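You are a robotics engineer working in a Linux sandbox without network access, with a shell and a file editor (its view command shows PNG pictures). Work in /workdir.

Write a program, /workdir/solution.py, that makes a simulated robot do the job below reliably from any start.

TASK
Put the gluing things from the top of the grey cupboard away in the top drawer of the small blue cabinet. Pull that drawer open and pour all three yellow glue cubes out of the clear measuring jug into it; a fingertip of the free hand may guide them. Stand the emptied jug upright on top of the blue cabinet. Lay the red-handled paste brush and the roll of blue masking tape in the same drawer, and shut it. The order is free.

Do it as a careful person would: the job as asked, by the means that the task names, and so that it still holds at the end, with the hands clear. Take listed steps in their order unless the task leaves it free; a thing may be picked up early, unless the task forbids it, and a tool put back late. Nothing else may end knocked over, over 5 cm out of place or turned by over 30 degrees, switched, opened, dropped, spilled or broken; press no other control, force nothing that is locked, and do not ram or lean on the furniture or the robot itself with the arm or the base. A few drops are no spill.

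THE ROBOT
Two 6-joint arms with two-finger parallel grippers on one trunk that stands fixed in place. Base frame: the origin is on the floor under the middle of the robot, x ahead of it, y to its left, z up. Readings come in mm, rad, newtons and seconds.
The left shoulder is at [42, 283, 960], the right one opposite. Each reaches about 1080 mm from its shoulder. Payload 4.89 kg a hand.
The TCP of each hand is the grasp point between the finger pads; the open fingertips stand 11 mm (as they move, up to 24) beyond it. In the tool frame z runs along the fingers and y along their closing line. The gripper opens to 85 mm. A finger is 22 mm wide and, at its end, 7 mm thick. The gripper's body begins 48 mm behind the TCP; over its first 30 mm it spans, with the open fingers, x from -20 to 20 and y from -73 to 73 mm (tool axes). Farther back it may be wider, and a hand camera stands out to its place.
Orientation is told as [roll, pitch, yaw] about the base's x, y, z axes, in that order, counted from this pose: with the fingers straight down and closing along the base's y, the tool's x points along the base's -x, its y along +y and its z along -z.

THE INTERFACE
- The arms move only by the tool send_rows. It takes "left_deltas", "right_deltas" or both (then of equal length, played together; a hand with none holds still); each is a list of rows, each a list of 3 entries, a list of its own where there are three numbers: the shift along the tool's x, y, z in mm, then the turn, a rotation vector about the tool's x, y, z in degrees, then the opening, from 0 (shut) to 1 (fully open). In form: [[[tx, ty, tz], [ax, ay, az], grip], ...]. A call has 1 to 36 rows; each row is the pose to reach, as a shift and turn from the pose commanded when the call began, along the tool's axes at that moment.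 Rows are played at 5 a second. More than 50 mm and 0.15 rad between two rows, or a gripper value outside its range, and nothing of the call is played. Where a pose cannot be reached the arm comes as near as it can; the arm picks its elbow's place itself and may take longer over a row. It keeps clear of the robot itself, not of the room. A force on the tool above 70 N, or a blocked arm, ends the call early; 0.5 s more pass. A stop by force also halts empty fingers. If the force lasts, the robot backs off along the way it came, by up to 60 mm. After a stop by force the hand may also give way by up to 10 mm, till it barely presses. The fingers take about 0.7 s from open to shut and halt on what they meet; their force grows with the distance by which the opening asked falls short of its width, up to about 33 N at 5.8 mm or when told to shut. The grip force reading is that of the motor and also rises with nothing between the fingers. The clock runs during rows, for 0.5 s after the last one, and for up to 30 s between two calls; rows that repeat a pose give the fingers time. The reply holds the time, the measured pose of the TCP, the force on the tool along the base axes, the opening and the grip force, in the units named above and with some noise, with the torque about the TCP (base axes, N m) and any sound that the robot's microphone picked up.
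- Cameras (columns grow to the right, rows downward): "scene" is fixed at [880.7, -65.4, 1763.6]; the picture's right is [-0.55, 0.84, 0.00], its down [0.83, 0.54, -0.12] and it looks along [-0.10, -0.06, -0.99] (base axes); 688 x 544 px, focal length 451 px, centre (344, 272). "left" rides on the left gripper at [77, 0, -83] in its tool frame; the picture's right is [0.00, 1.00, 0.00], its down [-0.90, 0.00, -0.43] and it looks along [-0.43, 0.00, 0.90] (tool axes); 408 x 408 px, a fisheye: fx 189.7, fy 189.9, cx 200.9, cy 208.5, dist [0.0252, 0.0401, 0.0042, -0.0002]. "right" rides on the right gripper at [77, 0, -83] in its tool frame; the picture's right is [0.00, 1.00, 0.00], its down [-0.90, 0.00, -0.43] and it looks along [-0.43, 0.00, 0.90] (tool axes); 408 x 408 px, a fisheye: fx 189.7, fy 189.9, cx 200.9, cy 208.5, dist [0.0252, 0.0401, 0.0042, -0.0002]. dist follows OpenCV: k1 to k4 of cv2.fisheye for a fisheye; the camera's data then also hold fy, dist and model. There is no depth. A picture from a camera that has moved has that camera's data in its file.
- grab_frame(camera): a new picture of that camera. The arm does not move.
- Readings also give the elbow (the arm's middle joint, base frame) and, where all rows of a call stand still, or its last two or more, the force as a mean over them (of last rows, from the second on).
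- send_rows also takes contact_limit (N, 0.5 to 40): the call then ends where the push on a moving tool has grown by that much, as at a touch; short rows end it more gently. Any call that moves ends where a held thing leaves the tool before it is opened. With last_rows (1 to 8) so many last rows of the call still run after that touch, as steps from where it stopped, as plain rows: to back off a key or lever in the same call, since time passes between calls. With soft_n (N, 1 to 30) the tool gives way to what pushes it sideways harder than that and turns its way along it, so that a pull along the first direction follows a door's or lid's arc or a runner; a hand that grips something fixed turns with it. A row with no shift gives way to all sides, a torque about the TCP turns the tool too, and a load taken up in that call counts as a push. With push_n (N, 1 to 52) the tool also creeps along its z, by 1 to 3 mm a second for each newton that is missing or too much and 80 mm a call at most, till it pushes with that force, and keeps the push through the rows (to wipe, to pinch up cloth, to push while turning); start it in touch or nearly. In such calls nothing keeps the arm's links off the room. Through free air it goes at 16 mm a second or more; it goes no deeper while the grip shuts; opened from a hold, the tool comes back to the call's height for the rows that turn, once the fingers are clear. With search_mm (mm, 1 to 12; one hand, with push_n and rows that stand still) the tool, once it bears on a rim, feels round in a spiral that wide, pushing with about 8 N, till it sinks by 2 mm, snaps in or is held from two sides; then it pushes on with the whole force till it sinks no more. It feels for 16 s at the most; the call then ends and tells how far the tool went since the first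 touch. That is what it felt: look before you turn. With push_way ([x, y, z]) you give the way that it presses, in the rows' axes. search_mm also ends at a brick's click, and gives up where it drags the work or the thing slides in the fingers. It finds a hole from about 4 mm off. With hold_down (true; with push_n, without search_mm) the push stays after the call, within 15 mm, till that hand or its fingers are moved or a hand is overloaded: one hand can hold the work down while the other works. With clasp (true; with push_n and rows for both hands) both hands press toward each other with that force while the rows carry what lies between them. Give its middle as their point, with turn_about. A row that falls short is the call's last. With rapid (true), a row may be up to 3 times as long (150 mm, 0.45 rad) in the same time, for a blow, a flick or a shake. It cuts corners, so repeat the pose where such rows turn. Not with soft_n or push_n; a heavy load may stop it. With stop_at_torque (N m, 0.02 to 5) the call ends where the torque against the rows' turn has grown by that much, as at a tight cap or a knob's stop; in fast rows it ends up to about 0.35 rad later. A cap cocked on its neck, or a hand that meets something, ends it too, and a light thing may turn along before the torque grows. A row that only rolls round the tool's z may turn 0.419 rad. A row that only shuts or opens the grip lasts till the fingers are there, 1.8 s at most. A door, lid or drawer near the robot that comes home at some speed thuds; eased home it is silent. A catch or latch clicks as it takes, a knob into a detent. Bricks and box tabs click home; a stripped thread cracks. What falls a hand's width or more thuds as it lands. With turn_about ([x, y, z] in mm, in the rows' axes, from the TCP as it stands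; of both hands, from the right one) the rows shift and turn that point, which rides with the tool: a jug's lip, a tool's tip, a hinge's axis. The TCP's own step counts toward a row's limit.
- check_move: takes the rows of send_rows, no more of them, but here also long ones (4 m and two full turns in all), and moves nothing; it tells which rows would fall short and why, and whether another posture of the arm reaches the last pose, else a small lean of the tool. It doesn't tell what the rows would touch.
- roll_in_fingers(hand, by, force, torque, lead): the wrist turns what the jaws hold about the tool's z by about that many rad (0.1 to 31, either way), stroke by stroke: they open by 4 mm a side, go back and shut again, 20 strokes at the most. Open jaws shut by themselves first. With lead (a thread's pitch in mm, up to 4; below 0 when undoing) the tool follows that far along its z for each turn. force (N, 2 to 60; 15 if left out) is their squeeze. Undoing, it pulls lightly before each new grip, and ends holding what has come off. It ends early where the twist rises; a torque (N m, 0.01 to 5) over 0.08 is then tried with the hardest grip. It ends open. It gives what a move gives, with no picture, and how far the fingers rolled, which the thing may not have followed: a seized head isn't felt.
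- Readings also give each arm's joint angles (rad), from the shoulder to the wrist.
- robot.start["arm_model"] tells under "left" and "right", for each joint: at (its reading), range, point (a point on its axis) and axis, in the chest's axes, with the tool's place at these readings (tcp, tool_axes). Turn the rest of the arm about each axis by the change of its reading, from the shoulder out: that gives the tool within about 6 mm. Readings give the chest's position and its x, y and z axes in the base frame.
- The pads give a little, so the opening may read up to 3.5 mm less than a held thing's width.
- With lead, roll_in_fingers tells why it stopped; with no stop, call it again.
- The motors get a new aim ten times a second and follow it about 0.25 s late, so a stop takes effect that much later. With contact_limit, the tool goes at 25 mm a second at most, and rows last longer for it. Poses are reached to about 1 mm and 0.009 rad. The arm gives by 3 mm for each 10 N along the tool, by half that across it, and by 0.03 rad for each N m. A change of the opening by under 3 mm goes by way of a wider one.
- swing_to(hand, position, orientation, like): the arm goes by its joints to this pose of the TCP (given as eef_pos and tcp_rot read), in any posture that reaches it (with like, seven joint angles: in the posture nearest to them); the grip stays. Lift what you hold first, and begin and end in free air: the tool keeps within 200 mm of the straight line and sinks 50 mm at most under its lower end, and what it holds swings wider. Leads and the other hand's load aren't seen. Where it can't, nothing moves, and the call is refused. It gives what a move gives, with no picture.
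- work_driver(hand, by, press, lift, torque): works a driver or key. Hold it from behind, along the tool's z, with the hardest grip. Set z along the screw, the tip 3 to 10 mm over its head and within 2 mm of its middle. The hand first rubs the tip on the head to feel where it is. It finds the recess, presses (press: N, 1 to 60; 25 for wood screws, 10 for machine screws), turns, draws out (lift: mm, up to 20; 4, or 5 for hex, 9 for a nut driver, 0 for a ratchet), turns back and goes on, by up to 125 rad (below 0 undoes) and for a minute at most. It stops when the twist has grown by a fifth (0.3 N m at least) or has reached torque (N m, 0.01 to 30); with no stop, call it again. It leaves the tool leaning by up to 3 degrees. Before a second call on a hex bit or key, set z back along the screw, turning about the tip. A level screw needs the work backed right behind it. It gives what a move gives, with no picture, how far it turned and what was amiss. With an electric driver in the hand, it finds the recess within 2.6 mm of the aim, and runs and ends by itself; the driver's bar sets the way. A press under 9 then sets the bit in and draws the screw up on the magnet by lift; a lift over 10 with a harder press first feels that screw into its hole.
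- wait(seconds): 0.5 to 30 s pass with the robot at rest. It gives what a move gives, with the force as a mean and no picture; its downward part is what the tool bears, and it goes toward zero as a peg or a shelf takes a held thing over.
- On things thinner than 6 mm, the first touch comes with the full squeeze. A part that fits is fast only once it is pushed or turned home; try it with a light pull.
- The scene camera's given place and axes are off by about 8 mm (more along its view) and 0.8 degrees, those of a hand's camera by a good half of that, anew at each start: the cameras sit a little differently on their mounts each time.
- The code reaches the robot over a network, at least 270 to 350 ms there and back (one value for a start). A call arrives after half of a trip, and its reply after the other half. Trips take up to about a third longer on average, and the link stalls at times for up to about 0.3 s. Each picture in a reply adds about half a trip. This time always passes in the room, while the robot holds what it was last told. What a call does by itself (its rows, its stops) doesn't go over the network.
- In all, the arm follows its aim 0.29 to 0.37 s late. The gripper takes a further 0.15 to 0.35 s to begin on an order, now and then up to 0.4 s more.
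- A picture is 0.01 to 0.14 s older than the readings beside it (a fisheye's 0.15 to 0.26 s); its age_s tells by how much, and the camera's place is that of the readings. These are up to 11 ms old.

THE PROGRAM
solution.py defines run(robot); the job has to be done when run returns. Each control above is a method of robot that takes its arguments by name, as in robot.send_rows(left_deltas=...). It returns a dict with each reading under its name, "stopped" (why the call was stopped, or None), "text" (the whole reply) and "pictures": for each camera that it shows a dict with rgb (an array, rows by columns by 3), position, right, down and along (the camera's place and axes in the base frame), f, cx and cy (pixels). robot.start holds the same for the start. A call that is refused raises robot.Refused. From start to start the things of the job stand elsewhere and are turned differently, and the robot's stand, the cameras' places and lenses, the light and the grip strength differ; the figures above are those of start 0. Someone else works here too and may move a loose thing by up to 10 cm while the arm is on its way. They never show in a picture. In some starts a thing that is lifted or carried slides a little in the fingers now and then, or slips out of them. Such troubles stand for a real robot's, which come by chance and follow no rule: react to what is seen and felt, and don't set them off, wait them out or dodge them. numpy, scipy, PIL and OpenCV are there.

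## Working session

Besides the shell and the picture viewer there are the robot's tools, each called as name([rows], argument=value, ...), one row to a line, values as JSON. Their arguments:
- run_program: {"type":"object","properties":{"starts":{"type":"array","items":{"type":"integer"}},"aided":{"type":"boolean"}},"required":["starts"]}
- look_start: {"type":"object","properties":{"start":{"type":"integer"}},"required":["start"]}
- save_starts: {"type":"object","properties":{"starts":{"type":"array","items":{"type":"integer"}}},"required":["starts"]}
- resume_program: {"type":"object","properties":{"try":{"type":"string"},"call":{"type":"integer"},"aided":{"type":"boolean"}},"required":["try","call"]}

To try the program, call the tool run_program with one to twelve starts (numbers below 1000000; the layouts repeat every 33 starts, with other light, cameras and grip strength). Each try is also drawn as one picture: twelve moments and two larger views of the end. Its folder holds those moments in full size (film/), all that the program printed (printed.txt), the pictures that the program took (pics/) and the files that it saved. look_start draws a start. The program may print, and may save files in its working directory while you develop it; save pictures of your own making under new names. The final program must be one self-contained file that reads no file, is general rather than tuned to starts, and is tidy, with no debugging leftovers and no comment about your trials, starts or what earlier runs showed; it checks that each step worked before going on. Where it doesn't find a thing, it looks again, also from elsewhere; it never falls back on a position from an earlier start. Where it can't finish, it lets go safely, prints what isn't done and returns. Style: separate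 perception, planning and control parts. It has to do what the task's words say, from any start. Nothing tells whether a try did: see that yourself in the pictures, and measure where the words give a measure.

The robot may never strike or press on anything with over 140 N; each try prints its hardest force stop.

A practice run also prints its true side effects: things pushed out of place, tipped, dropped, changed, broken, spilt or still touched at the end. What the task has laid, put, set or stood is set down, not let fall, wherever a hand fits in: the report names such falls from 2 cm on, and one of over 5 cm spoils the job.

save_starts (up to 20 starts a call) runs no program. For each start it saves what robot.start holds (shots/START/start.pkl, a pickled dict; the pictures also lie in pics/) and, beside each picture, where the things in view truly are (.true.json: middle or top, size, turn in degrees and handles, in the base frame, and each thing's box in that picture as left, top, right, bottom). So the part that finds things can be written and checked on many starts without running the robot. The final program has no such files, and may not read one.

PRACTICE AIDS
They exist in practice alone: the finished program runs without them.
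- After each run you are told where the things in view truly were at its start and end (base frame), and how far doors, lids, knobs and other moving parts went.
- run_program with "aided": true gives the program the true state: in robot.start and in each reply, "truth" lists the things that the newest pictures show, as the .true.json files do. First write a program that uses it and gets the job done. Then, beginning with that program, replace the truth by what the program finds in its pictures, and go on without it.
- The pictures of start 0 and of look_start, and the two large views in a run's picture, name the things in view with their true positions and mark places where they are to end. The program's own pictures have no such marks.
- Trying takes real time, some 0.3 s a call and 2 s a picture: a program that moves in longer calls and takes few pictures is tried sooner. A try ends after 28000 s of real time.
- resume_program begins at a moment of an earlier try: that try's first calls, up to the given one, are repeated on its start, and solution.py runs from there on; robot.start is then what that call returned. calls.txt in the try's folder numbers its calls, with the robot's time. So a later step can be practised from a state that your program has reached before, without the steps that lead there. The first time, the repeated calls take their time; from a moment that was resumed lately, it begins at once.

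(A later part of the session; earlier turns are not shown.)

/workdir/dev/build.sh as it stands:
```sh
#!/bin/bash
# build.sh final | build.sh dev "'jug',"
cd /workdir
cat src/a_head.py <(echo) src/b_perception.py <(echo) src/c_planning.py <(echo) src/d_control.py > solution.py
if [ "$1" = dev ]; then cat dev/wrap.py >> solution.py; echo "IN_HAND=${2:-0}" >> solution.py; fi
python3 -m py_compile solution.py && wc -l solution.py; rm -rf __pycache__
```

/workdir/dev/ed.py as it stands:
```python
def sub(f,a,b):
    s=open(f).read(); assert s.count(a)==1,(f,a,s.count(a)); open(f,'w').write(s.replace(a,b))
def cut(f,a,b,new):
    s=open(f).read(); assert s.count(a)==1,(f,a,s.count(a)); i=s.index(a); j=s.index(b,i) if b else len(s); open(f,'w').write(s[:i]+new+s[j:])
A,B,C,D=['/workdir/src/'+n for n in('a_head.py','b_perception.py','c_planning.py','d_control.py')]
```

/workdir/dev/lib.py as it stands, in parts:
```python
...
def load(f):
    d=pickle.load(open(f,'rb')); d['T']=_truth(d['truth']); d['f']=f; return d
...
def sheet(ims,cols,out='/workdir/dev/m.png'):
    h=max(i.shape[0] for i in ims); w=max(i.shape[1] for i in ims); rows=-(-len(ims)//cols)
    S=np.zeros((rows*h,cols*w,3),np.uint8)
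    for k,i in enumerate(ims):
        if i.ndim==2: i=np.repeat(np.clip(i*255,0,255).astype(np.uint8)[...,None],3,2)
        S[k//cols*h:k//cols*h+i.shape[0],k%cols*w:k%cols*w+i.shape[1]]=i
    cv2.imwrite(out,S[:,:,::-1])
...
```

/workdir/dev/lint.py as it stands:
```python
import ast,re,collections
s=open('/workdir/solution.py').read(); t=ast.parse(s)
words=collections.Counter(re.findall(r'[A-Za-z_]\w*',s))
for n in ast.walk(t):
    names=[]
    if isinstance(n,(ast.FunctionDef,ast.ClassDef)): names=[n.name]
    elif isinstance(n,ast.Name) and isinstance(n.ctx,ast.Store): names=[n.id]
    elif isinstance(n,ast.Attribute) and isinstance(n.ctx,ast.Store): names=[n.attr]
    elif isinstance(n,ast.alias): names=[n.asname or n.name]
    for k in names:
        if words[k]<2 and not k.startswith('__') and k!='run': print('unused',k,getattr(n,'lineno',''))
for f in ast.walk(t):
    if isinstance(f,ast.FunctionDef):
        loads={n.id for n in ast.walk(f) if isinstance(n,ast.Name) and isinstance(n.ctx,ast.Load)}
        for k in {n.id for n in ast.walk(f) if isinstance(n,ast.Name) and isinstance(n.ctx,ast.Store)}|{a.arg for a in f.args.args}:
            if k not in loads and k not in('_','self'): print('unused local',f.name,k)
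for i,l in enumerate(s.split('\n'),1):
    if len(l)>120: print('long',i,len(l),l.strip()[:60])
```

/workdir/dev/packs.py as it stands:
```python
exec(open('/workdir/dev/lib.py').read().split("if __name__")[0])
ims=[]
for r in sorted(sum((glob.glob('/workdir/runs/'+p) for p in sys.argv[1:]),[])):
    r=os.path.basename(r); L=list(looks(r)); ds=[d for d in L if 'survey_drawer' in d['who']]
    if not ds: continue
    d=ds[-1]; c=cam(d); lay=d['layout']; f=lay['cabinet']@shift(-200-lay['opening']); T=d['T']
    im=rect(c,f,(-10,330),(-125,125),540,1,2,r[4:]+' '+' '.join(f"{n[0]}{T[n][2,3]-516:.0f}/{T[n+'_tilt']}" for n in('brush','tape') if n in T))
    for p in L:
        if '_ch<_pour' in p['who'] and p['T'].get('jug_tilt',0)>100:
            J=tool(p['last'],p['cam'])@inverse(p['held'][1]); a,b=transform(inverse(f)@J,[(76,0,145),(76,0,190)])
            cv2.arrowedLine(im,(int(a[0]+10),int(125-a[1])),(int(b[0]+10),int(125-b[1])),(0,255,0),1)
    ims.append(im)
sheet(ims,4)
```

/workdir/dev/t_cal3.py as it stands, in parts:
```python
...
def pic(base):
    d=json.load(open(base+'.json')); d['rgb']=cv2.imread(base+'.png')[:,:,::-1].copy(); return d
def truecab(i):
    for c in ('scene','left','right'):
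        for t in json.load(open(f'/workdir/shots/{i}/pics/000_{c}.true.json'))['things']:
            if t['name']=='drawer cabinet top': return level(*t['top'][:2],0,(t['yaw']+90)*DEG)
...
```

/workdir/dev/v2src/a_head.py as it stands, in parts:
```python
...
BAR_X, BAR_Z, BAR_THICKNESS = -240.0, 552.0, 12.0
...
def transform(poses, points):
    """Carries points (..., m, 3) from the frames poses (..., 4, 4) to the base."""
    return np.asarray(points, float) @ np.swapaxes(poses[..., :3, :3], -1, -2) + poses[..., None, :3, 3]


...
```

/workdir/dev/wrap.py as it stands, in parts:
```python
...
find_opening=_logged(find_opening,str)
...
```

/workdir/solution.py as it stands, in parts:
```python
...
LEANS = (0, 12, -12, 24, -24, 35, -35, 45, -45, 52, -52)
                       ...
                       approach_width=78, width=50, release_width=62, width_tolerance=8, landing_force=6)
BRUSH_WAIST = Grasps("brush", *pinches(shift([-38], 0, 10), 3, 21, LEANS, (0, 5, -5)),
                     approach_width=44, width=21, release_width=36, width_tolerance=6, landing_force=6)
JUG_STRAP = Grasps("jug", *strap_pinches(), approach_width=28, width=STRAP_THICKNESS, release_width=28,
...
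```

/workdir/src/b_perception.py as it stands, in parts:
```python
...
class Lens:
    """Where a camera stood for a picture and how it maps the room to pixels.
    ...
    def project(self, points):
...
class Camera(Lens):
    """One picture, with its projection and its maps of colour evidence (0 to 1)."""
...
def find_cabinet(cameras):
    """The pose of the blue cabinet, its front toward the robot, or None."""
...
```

```bash
cd /workdir; for s in 335 355 362; do echo == $s; grep -E "forced|delivery|inhand brush|SETBACK|heard|_lower|_let_go" runs/019_start$s/log.txt | cut -c1-170; done; grep " cab " runs/019_start355/log.txt | head -4; python3 dev/packs.py '019*'
```

```text
== 335
     delivery ('right', -1, 9.5, 3.1, 'lean', 87, '') 1.2s
60 t208.2 r send 13 feel<_lower<_set_down [775, 48, 726] w 7.1 F [-1.0, 0.7, -0.5] T [-0.09, -0.06, -0.01] stopped in row 10 (right hand): the force on the tool changed b
62 t210.4 r send 1 grip<_let_go<_set_down [775, 48, 726] w 28.1 F [-0.4, -0.1, -1.7] T [-0.06, -0.01, 0.04] 
63 t213.2 r send 9 move<_leave<_let_go [672, 58, 728] w 28.1 F [0.1, -0.5, -1.0] T [0.0, 0.02, -0.01] 
   forced waist 0
     inhand brush shift [0.8, 2.4, -1.5] yaw 2 tilt 1
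     inhand brush shift [0.0, 2.2, -0.3] yaw 2 tilt 0
92 t321.6 r send 13 feel<_lower<_set_down [738, -178, 827] w 24.5 F [-0.1, 0.8, 0.9] T [-0.03, -0.01, -0.06] stopped in row 11 (right hand): the force on the tool changed
     inhand brush shift [0.7, 2.0, 0.6] yaw 2 tilt 0
94 t323.7 r send 1 grip<_let_go<_set_down [738, -178, 827] w 36.6 F [0.7, 0.1, 0.2] T [-0.01, -0.04, 0.01] 
95 t326.5 r send 9 move<_leave<_let_go [738, -178, 958] w 36.6 F [0.6, -0.3, 0.0] T [-0.02, -0.02, 0.03] 
     delivery ('right', 1, 50, 0.3, 'lean', 0, '') 0.2s
     inhand brush shift [2.7, -0.5, -7.4] yaw 0 tilt 3
     inhand brush shift [2.7, 0.4, -7.8] yaw 0 tilt 3
111 t369.4 r send 20 feel<_lower<_set_down [400, 110, 587] w 51.3 F [0.0, 0.0, 0.1] T [0.02, 0.04, 0.0] 
112 t374.0 r send 20 feel<_lower<_set_down [401, 109, 541] w 51.0 F [0.7, -1.3, 0.5] T [-0.01, -0.04, -0.01] stopped in row 18 (right hand): the force on the tool changed
     inhand brush shift [3.3, -0.2, -1.7] yaw 0 tilt 1
114 t376.2 r send 1 grip<_let_go<_set_down [401, 108, 541] w 62.4 F [0.2, 0.5, 0.1] T [0.01, -0.03, -0.02] 
115 t379.0 r send 9 move<_leave<_let_go [400, 108, 670] w 62.4 F [0.9, -0.2, 0.0] T [-0.02, -0.04, 0.02] 
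     delivery ('right', 1, 18, 0.3, 'lean', 0, '') 0.4s
135 t432.8 r send 20 feel<_lower<_set_down [488, 61, 590] w 18.8 F [0.5, -0.1, -0.4] T [-0.04, 0.05, -0.02] 
136 t437.4 r send 20 feel<_lower<_set_down [490, 61, 544] w 18.8 F [0.1, -0.7, 0.1] T [-0.05, 0.05, 0.0] stopped in row 18 (right hand): the force on the tool changed by 
138 t439.5 r send 1 grip<_let_go<_set_down [490, 61, 544] w 31.8 F [-0.4, 0.1, 0.1] T [-0.03, -0.02, 0.01] 
139 t442.3 r send 9 move<_leave<_let_go [489, 61, 674] w 31.8 F [-0.1, 0.4, -0.1] T [0.03, -0.06, -0.04] 
151 t509.3 l send 24 feel<shut_drawer<attempt [576, 120, 598] w 0.1 F [-0.1, 0.7, -1.3] T [-0.02, -0.01, 0.01] stopped in row 22 (left hand): the force on the tool change
== 355
     delivery ('right', -1, 9.5, 3.6, 'lean', 68, '') 0.4s
56 t334.1 r send 13 feel<_lower<_set_down [756, -579, 728] w 9.9 F [-0.3, -0.8, -0.2] T [-0.04, -0.01, -0.03] stopped in row 11 (right hand): the force on the tool change
58 t336.4 r send 1 grip<_let_go<_set_down [756, -579, 728] w 28.2 F [-1.0, -0.1, -1.1] T [0.04, -0.02, 0.02] 
59 t341.7 r send 9 move<_leave<_let_go [680, -519, 762] w 28.2 F [0.6, 0.2, 0.1] T [-0.04, 0.0, 0.0] 
   forced waist 0
     inhand brush shift [0.8, 0.8, -0.1] yaw 1 tilt 0
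     inhand brush shift [0.5, 1.0, -0.6] yaw 1 tilt 1
83 t485.7 r send 13 feel<_lower<_set_down [429, -780, 827] w 24.7 F [-0.5, -0.7, 1.0] T [-0.04, -0.01, 0.01] stopped in row 11 (right hand): the force on the tool changed
     inhand brush shift [0.9, 0.3, 0.8] yaw 1 tilt 0
85 t488.4 r send 1 grip<_let_go<_set_down [429, -780, 827] w 36.4 F [0.2, -0.1, 0.0] T [-0.02, 0.03, -0.01] 
86 t494.8 r send 9 move<_leave<_let_go [429, -780, 957] w 36.4 F [-0.5, -0.3, 0.0] T [0.02, 0.01, 0.0] 
     delivery ('right', 1, 50, 0.5, 'lean', 0, '') 0.2s
     inhand brush shift [-2.1, 0.2, -0.2] yaw 0 tilt 0
     inhand brush shift [-2.6, 0.5, 0.4] yaw 0 tilt 0
103 t576.6 r send 20 feel<_lower<_set_down [544, -276, 587] w 51.1 F [-0.9, 0.1, -1.0] T [0.01, 0.02, -0.01] 
104 t581.0 r send 20 feel<_lower<_set_down [545, -276, 540] w 51.1 F [0.3, 0.1, 1.0] T [0.03, 0.06, 0.02] stopped in row 18 (right hand): the force on the tool changed by
     inhand brush shift [-2.2, 0.7, -0.3] yaw 0 tilt 0
106 t583.1 r send 1 grip<_let_go<_set_down [545, -276, 540] w 62.6 F [-0.9, 0.0, -0.1] T [0.0, 0.0, 0.05] 
107 t589.4 r send 9 move<_leave<_let_go [543, -276, 670] w 62.6 F [-0.3, -0.1, 0.6] T [0.03, 0.03, 0.0] 
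     delivery ('right', 1, 18, 1.0, 'lean', 0, '') 0.4s
127 t717.6 r send 20 feel<_lower<_set_down [624, -322, 589] w 18.6 F [0.5, -0.1, -1.1] T [-0.03, 0.02, -0.02] 
128 t722.0 r send 20 feel<_lower<_set_down [624, -322, 543] w 18.6 F [-0.4, -0.2, -0.2] T [0.0, 0.01, -0.03] stopped in row 18 (right hand): the force on the tool changed
130 t724.2 r send 1 grip<_let_go<_set_down [625, -322, 543] w 31.8 F [-0.8, 0.7, 0.0] T [0.01, 0.02, -0.01] 
131 t730.6 r send 9 move<_leave<_let_go [624, -323, 673] w 31.8 F [-0.4, -0.3, 0.5] T [0.01, -0.03, 0.01] 
138 t777.0 r send 23 feel<shut_drawer<attempt [669, -358, 599] w 0.0 F [-0.2, 0.3, -1.2] T [-0.02, 0.02, 0.0] stopped in row 22 (right hand): the force on the tool change
== 362
     delivery ('right', -1, 9.5, 2.3, 'lean', 78, '') 0.8s
53 t180.8 r send 13 feel<_lower<_set_down [895, 103, 726] w 9.6 F [-0.8, 0.6, 0.4] T [-0.05, -0.05, -0.04] stopped in row 11 (right hand): the force on the tool changed b
55 t183.0 r send 1 grip<_let_go<_set_down [895, 103, 726] w 27.9 F [0.0, -0.3, -0.1] T [-0.04, 0.0, 0.03] 
56 t185.8 r send 9 move<_leave<_let_go [793, 91, 744] w 27.9 F [-0.5, -0.3, 0.2] T [-0.02, -0.02, 0.04] 
   forced waist 35
     inhand brush shift [1.1, 0.4, -2.4] yaw 0 tilt 1
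     inhand brush shift [2.0, -0.5, -3.0] yaw 0 tilt 1
86 t290.4 r send 13 feel<_lower<_set_down [870, -345, 832] w 21.5 F [0.7, -0.5, 0.9] T [0.05, -0.05, 0.01] stopped in row 11 (right hand): the force on the tool changed b
     inhand brush shift [2.2, -0.1, -2.3] yaw 0 tilt 1
88 t292.5 r send 1 grip<_let_go<_set_down [870, -345, 832] w 36.5 F [-0.1, -0.3, -0.9] T [0.02, 0.01, 0.0] 
89 t295.4 r send 9 move<_leave<_let_go [870, -344, 962] w 36.5 F [0.0, 0.4, 0.2] T [0.01, 0.04, 0.01] 
     delivery ('right', 1, 50, 1.7, 'lean', 0, '') 0.2s
     inhand brush shift [2.0, -0.1, -1.9] yaw 0 tilt 1
     inhand brush shift [1.8, 0.0, -2.2] yaw 0 tilt 1
106 t340.1 r send 20 feel<_lower<_set_down [606, 242, 585] w 50.8 F [0.3, -0.3, 0.2] T [-0.01, -0.01, 0.0] 
107 t344.6 r send 20 feel<_lower<_set_down [608, 242, 540] w 50.8 F [-0.1, -0.2, 0.3] T [-0.03, -0.04, 0.0] stopped in row 18 (right hand): the force on the tool changed 
     inhand brush shift [2.0, -0.2, -0.9] yaw 0 tilt 1
109 t347.1 r send 1 grip<_let_go<_set_down [608, 242, 540] w 61.9 F [0.3, -0.2, 0.0] T [0.03, -0.03, -0.01] 
110 t350.0 r send 9 move<_leave<_let_go [608, 242, 669] w 61.9 F [-0.5, 0.6, -0.6] T [0.02, 0.0, -0.04] 
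     delivery ('right', 1, 18, 2.3, 'lean', 35, '') 0.2s
129 t402.5 r send 20 feel<_lower<_set_down [634, 187, 592] w 19.9 F [-0.9, -0.8, -0.5] T [0.0, 0.04, 0.01] 
130 t407.2 r send 20 feel<_lower<_set_down [636, 188, 545] w 19.9 F [0.2, 0.2, 0.1] T [0.02, 0.04, -0.01] stopped in row 19 (right hand): the force on the tool changed by
132 t409.4 r send 1 grip<_let_go<_set_down [635, 187, 545] w 32.2 F [-0.3, 0.2, 1.0] T [0.0, 0.02, 0.01] 
133 t412.2 r send 9 move<_leave<_let_go [635, 188, 676] w 32.2 F [0.1, -0.1, 0.2] T [0.0, -0.03, -0.02] 
140 t447.9 r send 23 feel<shut_drawer<attempt [726, 221, 599] w 0.0 F [-1.3, 1.0, 0.8] T [0.02, 0.0, 0.01] stopped in row 22 (right hand): the force on the tool changed b
     cab 1.0 [822.0, -511.0] (-2.5,0.1,-0.1)
     cab 1.0 [822.0, -511.0] (-2.7,0.2,0.0)
     cab 0.75 [822.0, -511.0] (-2.7,-0.1,0.0)
     cab 0.94 [822.0, -511.0] (-2.7,-0.0,-0.0)
```

View /workdir/dev/m.png

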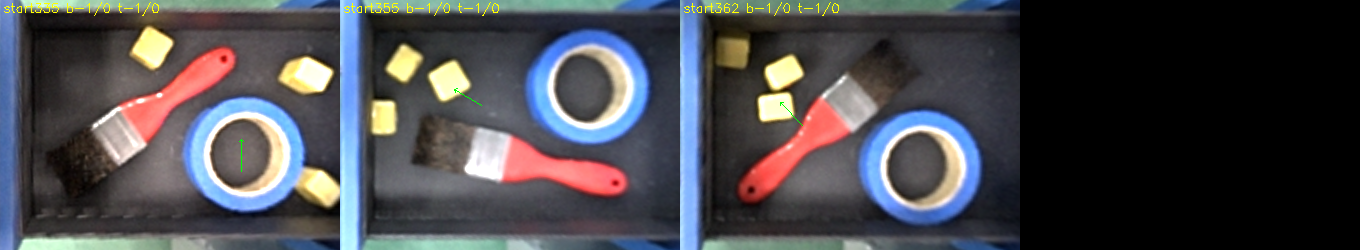

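```bash
cd /workdir; python3 - <<'E'
exec(open('dev/ed.py').read())
sub(C,'''3, 21, LEANS, (0, 5, -5)),
                     approach_width=44, width=21,''','''3, 23, LEANS, (0, 5, -5)),
                     approach_width=44, width=23,''')
E
dev/build.sh final; python3 dev/lint.py; mkdir -p dev/v3; cp -r src solution.py dev/v3/
cat > dev/ends.py <<'E'
import sys,glob,cv2,numpy as np
ims=[]
for R in sorted(glob.glob(f'/workdir/runs/{sys.argv[1]}')):
    F=sorted(glob.glob(R+'/pics/*.png'))[-2:]
    im=np.vstack([cv2.imread(f)[20:270,50:360] for f in F]); cv2.putText(im,R.split('start')[1],(3,16),0,0.6,(0,255,255),2); ims.append(im)
while len(ims)%6: ims.append(ims[0]*0)
cv2.imwrite('/workdir/dev/m.png',np.vstack([np.hstack(ims[k:k+6]) for k in range(0,len(ims),6)]))
E
```

```text
1960 solution.py
```

run_program(starts=[3300,3301,3302,3303,3304,3305,3306,3307,3308,3309,3310,3311])

```text
start 3300: the program ran to its end; ended at 440 s after 116 calls; force stops 0; side effects: none; picture: runs/020_start3300/film.png
truly, at the start (base frame, mm): top drawer middle [813.0, 220.0, 537.0], slid to 0.0 (shut 0.0, open 315.0); measuring jug middle [854.0, -165.0, 872.0], turned -90.0 degrees; jelly glue cube middle [842.0, -130.0, 816.0], turned 90.0 degrees; jelly glue cube middle [842.0, -170.0, 816.0], turned 90.0 degrees; jelly glue cube middle [878.0, -150.0, 816.0], turned 90.0 degrees; drawer cabinet top top [895.0, 220.0, 620.0], turned -90.0 degrees; paste brush middle [860.0, -438.0, 808.0], turned -167.0 degrees; masking tape middle [1019.0, -277.0, 812.0], turned 149.0 degrees
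truly, at the end (base frame, mm): top drawer middle [813.0, 220.0, 537.0], slid to -0.0 (shut 0.0, open 315.0); measuring jug middle [870.0, 185.0, 692.0], turned -82.0 degrees; jelly glue cube middle [776.0, 262.0, 527.0], turned 84.0 degrees; jelly glue cube middle [784.0, 219.0, 527.0], turned -22.0 degrees; jelly glue cube middle [737.0, 296.0, 535.0], turned -157.0 degrees; drawer cabinet top top [895.0, 220.0, 620.0], turned -90.0 degrees
truly, parts that move: top drawer slides from 0 (shut) to 315 (open) mm: 0 at the start, 0 to 300 on the way, -0 at the end; second drawer slides from 0 (shut) to 315 (open) mm: 0 at the start, 0 to 0 on the way, 0 at the end; third drawer slides from 0 (shut) to 315 (open) mm: 0 at the start, 0 to 0 on the way, 0 at the end; fourth drawer slides from 0 (shut) to 315 (open) mm: 0 at the start, 0 to 0 on the way, 0 at the end; left low cupboard door turns from 0 (shut) to 108 (open) degrees: 0 at the start, 0 to 0 on the way, 0 at the end; fifth drawer slides from 0 (shut) to 315 (open) mm: 0 at the start, 0 to 0 on the way, 0 at the end
The job is done.

start 3301: the program ran to its end; ended at 450 s after 122 calls; force stops 0; side effects: none; picture: runs/020_start3301/film.png
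truly, at the start (base frame, mm): top drawer middle [763.0, 70.0, 537.0], slid to 0.0 (shut 0.0, open 315.0); measuring jug middle [770.0, -247.0, 872.0], turned -90.0 degrees; jelly glue cube middle [758.0, -212.0, 816.0], turned 90.0 degrees; jelly glue cube middle [758.0, -252.0, 816.0], turned 90.0 degrees; jelly glue cube middle [794.0, -232.0, 816.0], turned 90.0 degrees; drawer cabinet top top [845.0, 70.0, 620.0], turned -90.0 degrees; paste brush middle [793.0, -569.0, 808.0], turned 179.0 degrees; masking tape middle [934.0, -236.0, 812.0], turned -139.0 degrees
truly, at the end (base frame, mm): top drawer middle [763.0, 70.0, 537.0], slid to -0.0 (shut 0.0, open 315.0); measuring jug middle [845.0, 78.0, 692.0], turned -94.0 degrees; jelly glue cube middle [719.0, 115.0, 531.0], turned 169.0 degrees; jelly glue cube middle [678.0, 141.0, 531.0], turned 95.0 degrees; jelly glue cube middle [818.0, 128.0, 527.0], turned 25.0 degrees; drawer cabinet top top [845.0, 70.0, 620.0], turned -90.0 degrees
truly, parts that move: top drawer slides from 0 (shut) to 315 (open) mm: 0 at the start, 0 to 300.1 on the way, -0 at the end; second drawer slides from 0 (shut) to 315 (open) mm: 0 at the start, 0 to 0 on the way, 0 at the end; third drawer slides from 0 (shut) to 315 (open) mm: 0 at the start, 0 to 0 on the way, 0 at the end; fourth drawer slides from 0 (shut) to 315 (open) mm: 0 at the start, 0 to 0 on the way, 0 at the end; left low cupboard door turns from 0 (shut) to 108 (open) degrees: 0 at the start, 0 to 0 on the way, 0 at the end; fifth drawer slides from 0 (shut) to 315 (open) mm: 0 at the start, 0 to 0 on the way, 0 at the end; right low cupboard door turns from 0 (shut) to 108 (open) degrees: 0 at the start, 0 to 0 on the way, 0 at the end
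The job is done.

start 3302: the program ran to its end; ended at 476 s after 134 calls; force stops 0; side effects: none; picture: runs/020_start3302/film.png
truly, at the start (base frame, mm): top drawer middle [863.0, 170.0, 537.0], slid to 0.0 (shut 0.0, open 315.0); measuring jug middle [870.0, -243.0, 872.0], turned -90.0 degrees; jelly glue cube middle [858.0, -209.0, 816.0], turned 90.0 degrees; jelly glue cube middle [858.0, -249.0, 816.0], turned 90.0 degrees; jelly glue cube middle [894.0, -229.0, 816.0], turned 90.0 degrees; drawer cabinet top top [945.0, 170.0, 620.0], turned -90.0 degrees; paste brush middle [832.0, -503.0, 808.0], turned 165.0 degrees; masking tape middle [1078.0, -237.0, 812.0], turned 23.0 degrees
truly, at the end (base frame, mm): top drawer middle [863.0, 170.0, 537.0], slid to -0.0 (shut 0.0, open 315.0); measuring jug middle [895.0, 154.0, 692.0], turned -73.0 degrees; jelly glue cube middle [813.0, 160.0, 527.0], turned -88.0 degrees; jelly glue cube middle [804.0, 214.0, 531.0], turned -31.0 degrees; jelly glue cube middle [933.0, 221.0, 527.0], turned 59.0 degrees; drawer cabinet top top [945.0, 170.0, 620.0], turned -90.0 degrees; masking tape middle [867.0, 202.0, 555.0], turned 97.0 degrees
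truly, parts that move: top drawer slides from 0 (shut) to 315 (open) mm: 0 at the start, 0 to 299.1 on the way, -0 at the end; second drawer slides from 0 (shut) to 315 (open) mm: 0 at the start, 0 to 0 on the way, 0 at the end; third drawer slides from 0 (shut) to 315 (open) mm: 0 at the start, 0 to 0 on the way, 0 at the end; fourth drawer slides from 0 (shut) to 315 (open) mm: 0 at the start, 0 to 0 on the way, 0 at the end; left low cupboard door turns from 0 (shut) to 108 (open) degrees: 0 at the start, 0 to 0 on the way, 0 at the end; fifth drawer slides from 0 (shut) to 315 (open) mm: 0 at the start, 0 to 0 on the way, 0 at the end
Setback: the right arm did not get there: stopped in row 1 (right hand): the held thing left the tool; the commanded pose is now the measured one.
The job is done.

start 3303: the program ran to its end; ended at 480 s after 124 calls; force stops 0; side effects: none; picture: runs/020_start3303/film.png
truly, at the start (base frame, mm): top drawer middle [763.0, 270.0, 537.0], slid to 0.0 (shut 0.0, open 315.0); measuring jug middle [816.0, -115.0, 872.0], turned -90.0 degrees; jelly glue cube middle [804.0, -80.0, 816.0], turned 90.0 degrees; jelly glue cube middle [804.0, -120.0, 816.0], turned 90.0 degrees; jelly glue cube middle [840.0, -100.0, 816.0], turned 90.0 degrees; drawer cabinet top top [845.0, 270.0, 620.0], turned -90.0 degrees; paste brush middle [772.0, -455.0, 808.0], turned -99.0 degrees; masking tape middle [951.0, -400.0, 812.0], turned -166.0 degrees
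truly, at the end (base frame, mm): top drawer middle [763.0, 270.0, 537.0], slid to -0.0 (shut 0.0, open 315.0); measuring jug middle [821.0, 233.0, 692.0], turned -83.0 degrees; drawer cabinet top top [845.0, 270.0, 620.0], turned -90.0 degrees
truly, parts that move: top drawer slides from 0 (shut) to 315 (open) mm: 0 at the start, 0 to 301.4 on the way, -0 at the end; second drawer slides from 0 (shut) to 315 (open) mm: 0 at the start, 0 to 0 on the way, 0 at the end; left low cupboard door turns from 0 (shut) to 108 (open) degrees: 0 at the start, 0 to 0 on the way, 0 at the end; third drawer slides from 0 (shut) to 315 (open) mm: 0 at the start, 0 to 0 on the way, 0 at the end; fourth drawer slides from 0 (shut) to 315 (open) mm: 0 at the start, 0 to 0 on the way, 0 at the end; fifth drawer slides from 0 (shut) to 315 (open) mm: 0 at the start, 0 to 0 on the way, 0 at the end; right low cupboard door turns from 0 (shut) to 108 (open) degrees: 0 at the start, 0 to 0 on the way, 0 at the end
The job is done.

start 3304: the program ran to its end; ended at 468 s after 127 calls; force stops 0; side effects: none; picture: runs/020_start3304/film.png
truly, at the start (base frame, mm): top drawer middle [813.0, 120.0, 537.0], slid to 0.0 (shut 0.0, open 315.0); measuring jug middle [868.0, -265.0, 872.0], turned -90.0 degrees; jelly glue cube middle [856.0, -230.0, 816.0], turned 90.0 degrees; jelly glue cube middle [856.0, -270.0, 816.0], turned 90.0 degrees; jelly glue cube middle [892.0, -250.0, 816.0], turned 90.0 degrees; drawer cabinet top top [895.0, 120.0, 620.0], turned -90.0 degrees; paste brush middle [932.0, -627.0, 808.0], turned 7.0 degrees; masking tape middle [1019.0, -446.0, 812.0], turned 43.0 degrees
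truly, at the end (base frame, mm): top drawer middle [813.0, 120.0, 537.0], slid to -0.0 (shut 0.0, open 315.0); measuring jug middle [891.0, 126.0, 692.0], turned -96.0 degrees; drawer cabinet top top [895.0, 120.0, 620.0], turned -90.0 degrees
truly, parts that move: top drawer slides from 0 (shut) to 315 (open) mm: 0 at the start, 0 to 301.4 on the way, -0 at the end; second drawer slides from 0 (shut) to 315 (open) mm: 0 at the start, 0 to 0 on the way, 0 at the end; third drawer slides from 0 (shut) to 315 (open) mm: 0 at the start, 0 to 0 on the way, 0 at the end; fourth drawer slides from 0 (shut) to 315 (open) mm: 0 at the start, 0 to 0 on the way, 0 at the end; left low cupboard door turns from 0 (shut) to 108 (open) degrees: 0 at the start, 0 to 0 on the way, 0 at the end; fifth drawer slides from 0 (shut) to 315 (open) mm: 0 at the start, 0 to 0 on the way, 0 at the end
The job is done.

start 3305: the program ran to its end; ended at 487 s after 129 calls; force stops 0; side effects: none; picture: runs/020_start3305/film.png
truly, at the start (base frame, mm): top drawer middle [713.0, 120.0, 537.0], slid to 0.0 (shut 0.0, open 315.0); measuring jug middle [720.0, -316.0, 872.0], turned -90.0 degrees; jelly glue cube middle [708.0, -282.0, 816.0], turned 90.0 degrees; jelly glue cube middle [708.0, -322.0, 816.0], turned 90.0 degrees; jelly glue cube middle [744.0, -302.0, 816.0], turned 90.0 degrees; drawer cabinet top top [795.0, 120.0, 620.0], turned -90.0 degrees; paste brush middle [677.0, -625.0, 808.0], turned 49.0 degrees; masking tape middle [882.0, -452.0, 812.0], turned -97.0 degrees
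truly, at the end (base frame, mm): top drawer middle [713.0, 120.0, 537.0], slid to -0.0 (shut 0.0, open 315.0); measuring jug middle [794.0, 125.0, 692.0], turned -98.0 degrees; drawer cabinet top top [795.0, 120.0, 620.0], turned -90.0 degrees
truly, parts that move: top drawer slides from 0 (shut) to 315 (open) mm: 0 at the start, 0 to 305.9 on the way, -0 at the end; second drawer slides from 0 (shut) to 315 (open) mm: 0 at the start, 0 to 0 on the way, 0 at the end; third drawer slides from 0 (shut) to 315 (open) mm: 0 at the start, 0 to 0 on the way, 0 at the end; fourth drawer slides from 0 (shut) to 315 (open) mm: 0 at the start, 0 to 0 on the way, 0 at the end; left low cupboard door turns from 0 (shut) to 108 (open) degrees: 0 at the start, 0 to 0 on the way, 0 at the end; fifth drawer slides from 0 (shut) to 315 (open) mm: 0 at the start, 0 to 0 on the way, 0 at the end; right low cupboard door turns from 0 (shut) to 108 (open) degrees: 0 at the start, 0 to 0 on the way, 0 at the end
The job is done.

start 3306: the program ran to its end; ended at 413 s after 115 calls; force stops 0; side effects: none; picture: runs/020_start3306/film.png
truly, at the start (base frame, mm): top drawer middle [763.0, -30.0, 537.0], slid to 0.0 (shut 0.0, open 315.0); measuring jug middle [840.0, -414.0, 872.0], turned -90.0 degrees; jelly glue cube middle [828.0, -380.0, 816.0], turned 90.0 degrees; jelly glue cube middle [828.0, -420.0, 816.0], turned 90.0 degrees; jelly glue cube middle [864.0, -400.0, 816.0], turned 90.0 degrees; drawer cabinet top top [845.0, -30.0, 620.0], turned -90.0 degrees; paste brush middle [735.0, -801.0, 808.0], turned -138.0 degrees; masking tape middle [993.0, -519.0, 812.0], turned -78.0 degrees
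truly, at the end (base frame, mm): top drawer middle [763.0, -30.0, 537.0], slid to -0.0 (shut 0.0, open 315.0); measuring jug middle [842.0, -43.0, 692.0], turned -107.0 degrees; drawer cabinet top top [845.0, -30.0, 620.0], turned -90.0 degrees
truly, parts that move: top drawer slides from 0 (shut) to 315 (open) mm: 0 at the start, 0 to 299.1 on the way, -0 at the end; second drawer slides from 0 (shut) to 315 (open) mm: 0 at the start, 0 to 0 on the way, 0 at the end; third drawer slides from 0 (shut) to 315 (open) mm: 0 at the start, 0 to 0 on the way, 0 at the end; fourth drawer slides from 0 (shut) to 315 (open) mm: 0 at the start, 0 to 0 on the way, 0 at the end; fifth drawer slides from 0 (shut) to 315 (open) mm: 0 at the start, 0 to 0 on the way, 0 at the end; left low cupboard door turns from 0 (shut) to 108 (open) degrees: 0 at the start, 0 to 0 on the way, 0 at the end; right low cupboard door turns from 0 (shut) to 108 (open) degrees: 0 at the start, 0 to 0 on the way, 0 at the end
The job is done.

start 3307: the program ran to its end; ended at 472 s after 126 calls; force stops 0; side effects: none; picture: runs/020_start3307/film.png
truly, at the start (base frame, mm): top drawer middle [813.0, 170.0, 537.0], slid to 0.0 (shut 0.0, open 315.0); measuring jug middle [877.0, -214.0, 872.0], turned -90.0 degrees; jelly glue cube middle [865.0, -180.0, 816.0], turned 90.0 degrees; jelly glue cube middle [865.0, -220.0, 816.0], turned 90.0 degrees; jelly glue cube middle [901.0, -200.0, 816.0], turned 90.0 degrees; drawer cabinet top top [895.0, 170.0, 620.0], turned -90.0 degrees; paste brush middle [777.0, -541.0, 808.0], turned -158.0 degrees; masking tape middle [1020.0, -422.0, 812.0], turned 177.0 degrees
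truly, at the end (base frame, mm): top drawer middle [813.0, 170.0, 537.0], slid to -0.0 (shut 0.0, open 315.0); measuring jug middle [897.0, 154.0, 692.0], turned -83.0 degrees; drawer cabinet top top [895.0, 170.0, 620.0], turned -90.0 degrees
truly, parts that move: top drawer slides from 0 (shut) to 315 (open) mm: 0 at the start, 0 to 300.5 on the way, -0 at the end; second drawer slides from 0 (shut) to 315 (open) mm: 0 at the start, 0 to 0 on the way, 0 at the end; third drawer slides from 0 (shut) to 315 (open) mm: 0 at the start, 0 to 0 on the way, 0 at the end; fourth drawer slides from 0 (shut) to 315 (open) mm: 0 at the start, 0 to 0 on the way, 0 at the end; left low cupboard door turns from 0 (shut) to 108 (open) degrees: 0 at the start, 0 to 0 on the way, 0 at the end; fifth drawer slides from 0 (shut) to 315 (open) mm: 0 at the start, 0 to 0 on the way, 0 at the end; right low cupboard door turns from 0 (shut) to 108 (open) degrees: 0 at the start, 0 to 0 on the way, 0 at the end
The job is done.

start 3308: the program ran to its end; ended at 429 s after 116 calls; force stops 0; side effects: none; picture: runs/020_start3308/film.png
truly, at the start (base frame, mm): top drawer middle [863.0, 220.0, 537.0], slid to 0.0 (shut 0.0, open 315.0); measuring jug middle [914.0, -165.0, 872.0], turned -90.0 degrees; jelly glue cube middle [902.0, -130.0, 816.0], turned 90.0 degrees; jelly glue cube middle [902.0, -170.0, 816.0], turned 90.0 degrees; jelly glue cube middle [938.0, -150.0, 816.0], turned 90.0 degrees; drawer cabinet top top [945.0, 220.0, 620.0], turned -90.0 degrees; paste brush middle [900.0, -478.0, 808.0], turned -130.0 degrees; masking tape middle [1090.0, -470.0, 812.0], turned 138.0 degrees
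truly, at the end (base frame, mm): top drawer middle [863.0, 220.0, 537.0], slid to -0.0 (shut 0.0, open 315.0); measuring jug middle [884.0, 187.0, 692.0], turned -82.0 degrees; jelly glue cube middle [863.0, 236.0, 527.0], turned 157.0 degrees; jelly glue cube middle [835.0, 296.0, 531.0], turned -52.0 degrees; jelly glue cube middle [802.0, 300.0, 531.0], turned 173.0 degrees; drawer cabinet top top [945.0, 220.0, 620.0], turned -90.0 degrees; masking tape middle [851.0, 227.0, 551.0], turned -120.0 degrees
truly, parts that move: top drawer slides from 0 (shut) to 315 (open) mm: 0 at the start, 0 to 299.8 on the way, -0 at the end; second drawer slides from 0 (shut) to 315 (open) mm: 0 at the start, 0 to 0 on the way, 0 at the end; third drawer slides from 0 (shut) to 315 (open) mm: 0 at the start, 0 to 0 on the way, 0 at the end; fourth drawer slides from 0 (shut) to 315 (open) mm: 0 at the start, 0 to 0 on the way, 0 at the end; left low cupboard door turns from 0 (shut) to 108 (open) degrees: 0 at the start, 0 to 0 on the way, 0 at the end; fifth drawer slides from 0 (shut) to 315 (open) mm: 0 at the start, 0 to 0 on the way, 0 at the end; right low cupboard door turns from 0 (shut) to 108 (open) degrees: 0 at the start, 0 to 0 on the way, 0 at the end
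The job is done.

start 3309: the program ran to its end; ended at 472 s after 127 calls; force stops 0; side effects: none; picture: runs/020_start3309/film.png
truly, at the start (base frame, mm): top drawer middle [765.0, -454.0, 537.0], slid to 0.0 (shut 0.0, open 315.0); measuring jug middle [542.0, -688.0, 872.0], turned -135.0 degrees; jelly glue cube middle [558.0, -655.0, 816.0], turned 45.0 degrees; jelly glue cube middle [530.0, -684.0, 816.0], turned 45.0 degrees; jelly glue cube middle [569.0, -695.0, 816.0], turned 45.0 degrees; drawer cabinet top top [824.0, -513.0, 620.0], turned -135.0 degrees; paste brush middle [428.0, -1033.0, 808.0], turned -28.0 degrees; masking tape middle [471.0, -873.0, 812.0], turned 63.0 degrees
truly, at the end (base frame, mm): 
truly, parts that move: top drawer slides from 0 (shut) to 315 (open) mm: 0 at the start, 0 to 297.2 on the way, 35.8 at the end; second drawer slides from 0 (shut) to 315 (open) mm: 0 at the start, 0 to 0 on the way, 0 at the end; third drawer slides from 0 (shut) to 315 (open) mm: 0 at the start, 0 to 0 on the way, 0 at the end; fourth drawer slides from 0 (shut) to 315 (open) mm: 0 at the start, 0 to 0 on the way, 0 at the end; left low cupboard door turns from 0 (shut) to 108 (open) degrees: 0 at the start, 0 to 0 on the way, 0 at the end; fifth drawer slides from 0 (shut) to 315 (open) mm: 0 at the start, 0 to 0 on the way, 0 at the end
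The job is done.

start 3310: the program ran to its end; ended at 425 s after 118 calls; force stops 0; side effects: none; picture: runs/020_start3310/film.png
truly, at the start (base frame, mm): top drawer middle [813.0, 20.0, 537.0], slid to 0.0 (shut 0.0, open 315.0); measuring jug middle [820.0, -321.0, 872.0], turned -90.0 degrees; jelly glue cube middle [808.0, -286.0, 816.0], turned 90.0 degrees; jelly glue cube middle [808.0, -326.0, 816.0], turned 90.0 degrees; jelly glue cube middle [844.0, -306.0, 816.0], turned 90.0 degrees; drawer cabinet top top [895.0, 20.0, 620.0], turned -90.0 degrees; paste brush middle [895.0, -630.0, 808.0], turned 35.0 degrees; masking tape middle [1044.0, -402.0, 812.0], turned -11.0 degrees
truly, at the end (base frame, mm): top drawer middle [813.0, 20.0, 537.0], slid to -0.0 (shut 0.0, open 315.0); measuring jug middle [891.0, 6.0, 692.0], turned -108.0 degrees; drawer cabinet top top [895.0, 20.0, 620.0], turned -90.0 degrees
truly, parts that move: top drawer slides from 0 (shut) to 315 (open) mm: 0 at the start, 0 to 300.5 on the way, -0 at the end; second drawer slides from 0 (shut) to 315 (open) mm: 0 at the start, 0 to 0 on the way, 0 at the end; third drawer slides from 0 (shut) to 315 (open) mm: 0 at the start, 0 to 0 on the way, 0 at the end; fourth drawer slides from 0 (shut) to 315 (open) mm: 0 at the start, 0 to 0 on the way, 0 at the end; left low cupboard door turns from 0 (shut) to 108 (open) degrees: 0 at the start, 0 to 0 on the way, 0 at the end; fifth drawer slides from 0 (shut) to 315 (open) mm: 0 at the start, 0 to 0 on the way, 0 at the end
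The job is done.

start 3311: the program ran to its end; ended at 441 s after 115 calls; force stops 0; side effects: none; picture: runs/020_start3311/film.png
truly, at the start (base frame, mm): top drawer middle [813.0, 270.0, 537.0], slid to 0.0 (shut 0.0, open 315.0); measuring jug middle [879.0, -115.0, 872.0], turned -90.0 degrees; jelly glue cube middle [867.0, -80.0, 816.0], turned 90.0 degrees; jelly glue cube middle [867.0, -120.0, 816.0], turned 90.0 degrees; jelly glue cube middle [903.0, -100.0, 816.0], turned 90.0 degrees; drawer cabinet top top [895.0, 270.0, 620.0], turned -90.0 degrees; paste brush middle [973.0, -450.0, 808.0], turned -151.0 degrees; masking tape middle [1024.0, -211.0, 812.0], turned -11.0 degrees
truly, at the end (base frame, mm): top drawer middle [813.0, 270.0, 537.0], slid to -0.0 (shut 0.0, open 315.0); measuring jug middle [847.0, 235.0, 692.0], turned -82.0 degrees; jelly glue cube middle [775.0, 290.0, 527.0], turned -45.0 degrees; jelly glue cube middle [736.0, 331.0, 527.0], turned -160.0 degrees; jelly glue cube middle [797.0, 357.0, 531.0], turned -2.0 degrees; drawer cabinet top top [895.0, 270.0, 620.0], turned -90.0 degrees
truly, parts that move: top drawer slides from 0 (shut) to 315 (open) mm: 0 at the start, 0 to 297.2 on the way, -0 at the end; second drawer slides from 0 (shut) to 315 (open) mm: 0 at the start, 0 to 0 on the way, 0 at the end; third drawer slides from 0 (shut) to 315 (open) mm: 0 at the start, 0 to 0 on the way, 0 at the end; fourth drawer slides from 0 (shut) to 315 (open) mm: 0 at the start, 0 to 0 on the way, 0 at the end; left low cupboard door turns from 0 (shut) to 108 (open) degrees: 0 at the start, 0 to 0 on the way, 0 at the end; fifth drawer slides from 0 (shut) to 315 (open) mm: 0 at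 the start, 0 to 0 on the way, 0 at the end
The job is done.
```

```bash
cd /workdir; python3 dev/ends.py '020*'; ls runs/020_start3309/film; tail -8 runs/020_start3309/calls.txt
```

```text
00_0s.png
01_17s.png
02_47s.png
03_81s.png
04_109s.png
05_148s.png
06_180s.png
07_231s.png
08_277s.png
09_328s.png
10_407s.png
11_472s.png
120 432.2 s send_rows
121 444.5 s send_rows
122 449.8 s send_rows
123 452.1 s send_rows
124 459.1 s send_rows
125 459.4 s grab_frame
126 466.2 s send_rows
127 472.0 s send_rows
```

View /workdir/dev/m.png

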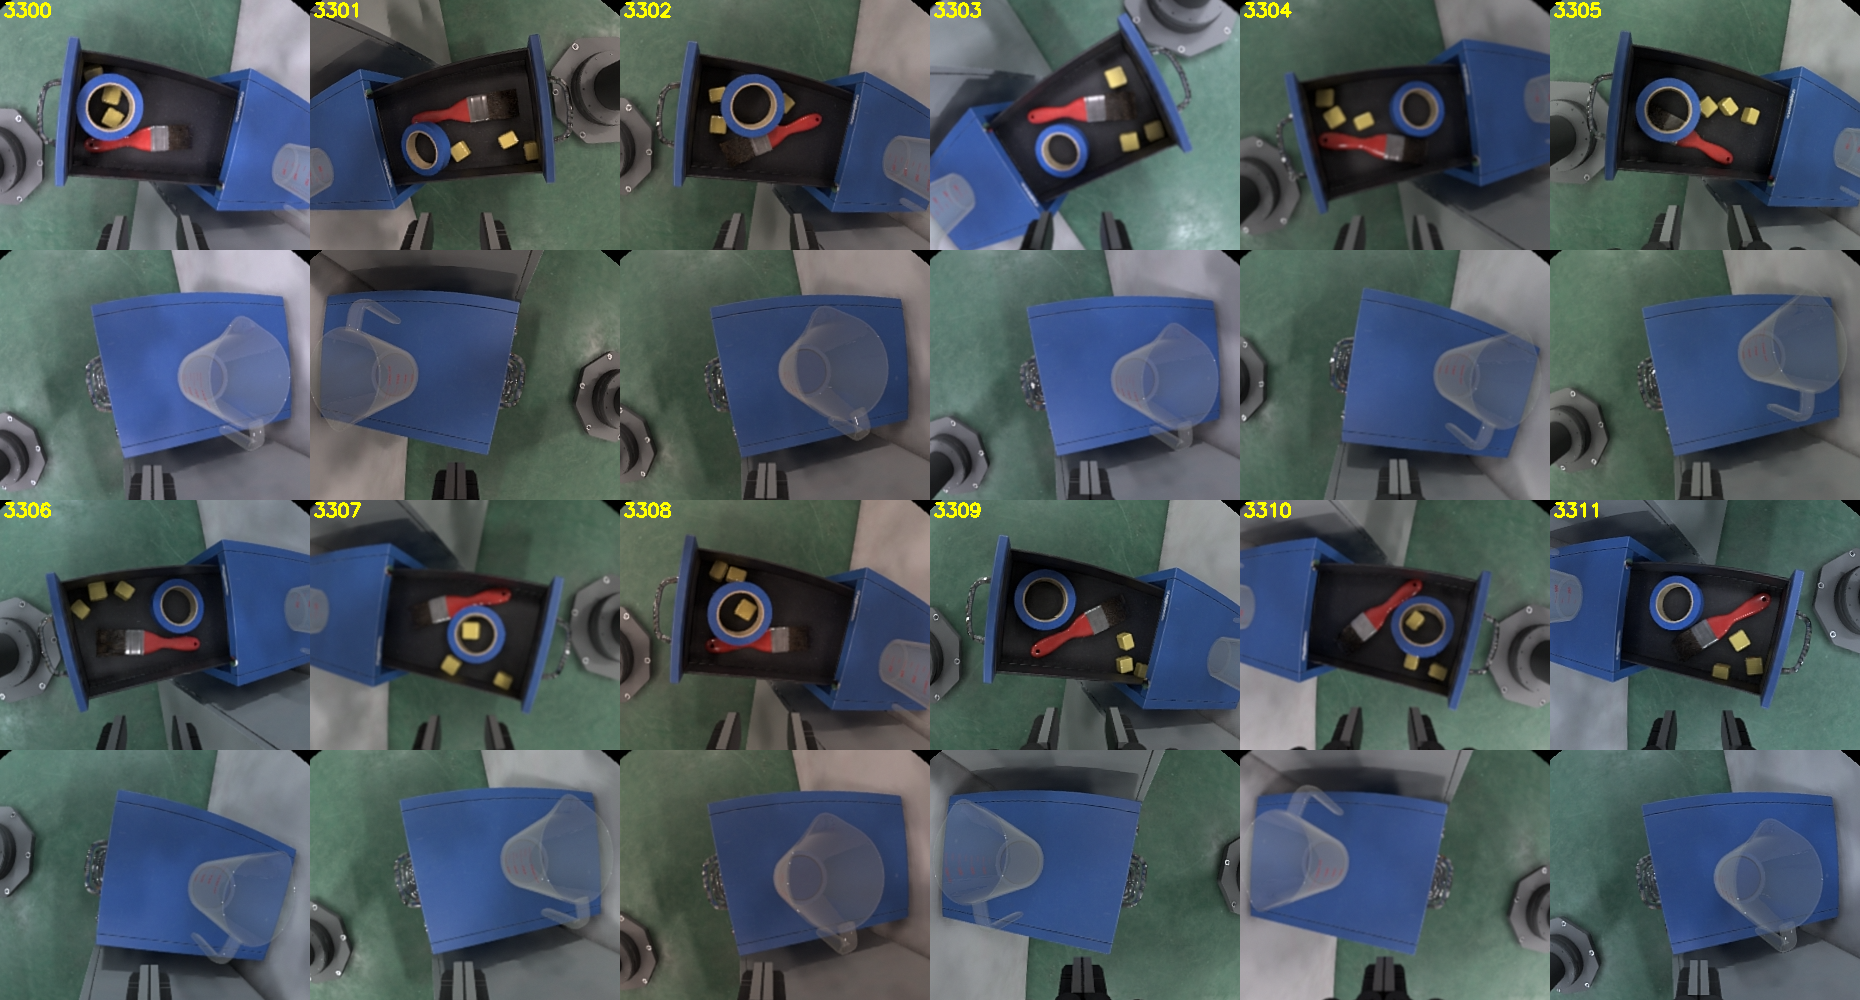

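View /workdir/runs/020_start3309/film.png

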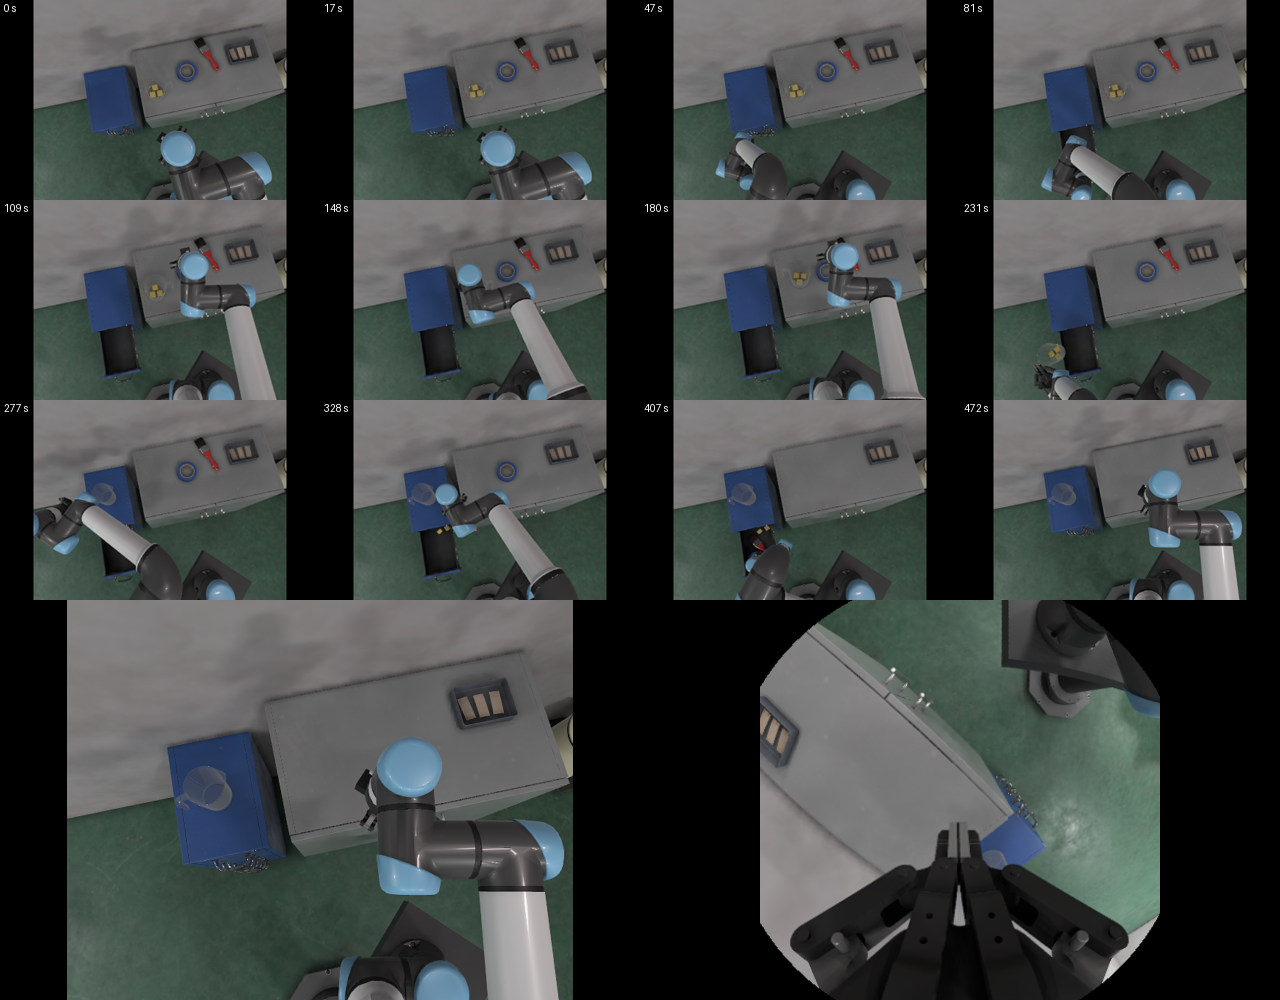

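```bash
cd /workdir; python3 - <<'E'
exec(open('/workdir/dev/t_cal3.py').read().split("if __name__=='__main__':\n  if")[0])
R='runs/020_start3309/'
a,b=(cv2.imread(R+'film/'+f)[:,:,::-1] for f in ('00_0s.png','11_472s.png'))
s=json.load(open(R+'pics/000_scene.json')); cab=truecab(9)
L=Lens(s); p=L.project(transform(cab,[(BAR_X,0,BAR_Z),(BAR_X-35.8,0,BAR_Z)])); print(a.shape,'bar shut / at 35.8 mm, px',p)
u,v=p[0].astype(int); ims=[cv2.resize(x[v-45:v+45,u-80:u+80],None,fx=4,fy=4,interpolation=cv2.INTER_CUBIC) for x in (a,b)]
f=sorted(glob.glob(R+'pics/*.png'))[-1]; c=Camera(pic(f[:-4])); print('opening in the last hand picture',find_opening(c,find_cabinet([c])))
sheet(ims,2)
E
```

```text
(400, 640, 3) bar shut / at 35.8 mm, px [[221.33 366.74]
 [224.1  381.34]]
opening in the last hand picture 3.0
```

View /workdir/dev/m.png

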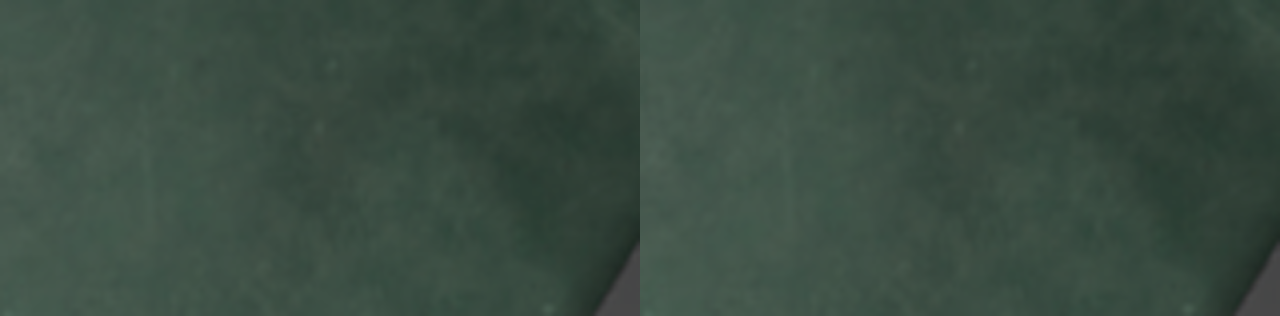

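```bash
cd /workdir; python3 - <<'E'
import cv2,numpy as np
R='runs/020_start3309/film/'
a,b=(cv2.imread(R+f)[225:300,165:310] for f in ('00_0s.png','11_472s.png'))
print('shift of the front between start and end, px',cv2.phaseCorrelate(*(x.mean(-1) for x in (a,b)))[0],'(35.8 mm would be about 11 px)')
cv2.imwrite('dev/m.png',np.hstack([cv2.resize(x,None,fx=4,fy=4,interpolation=cv2.INTER_CUBIC) for x in (a,b)]))
E
```

```text
shift of the front between start and end, px (0.06585076080901331, 0.5152761221419269) (35.8 mm would be about 11 px)
```

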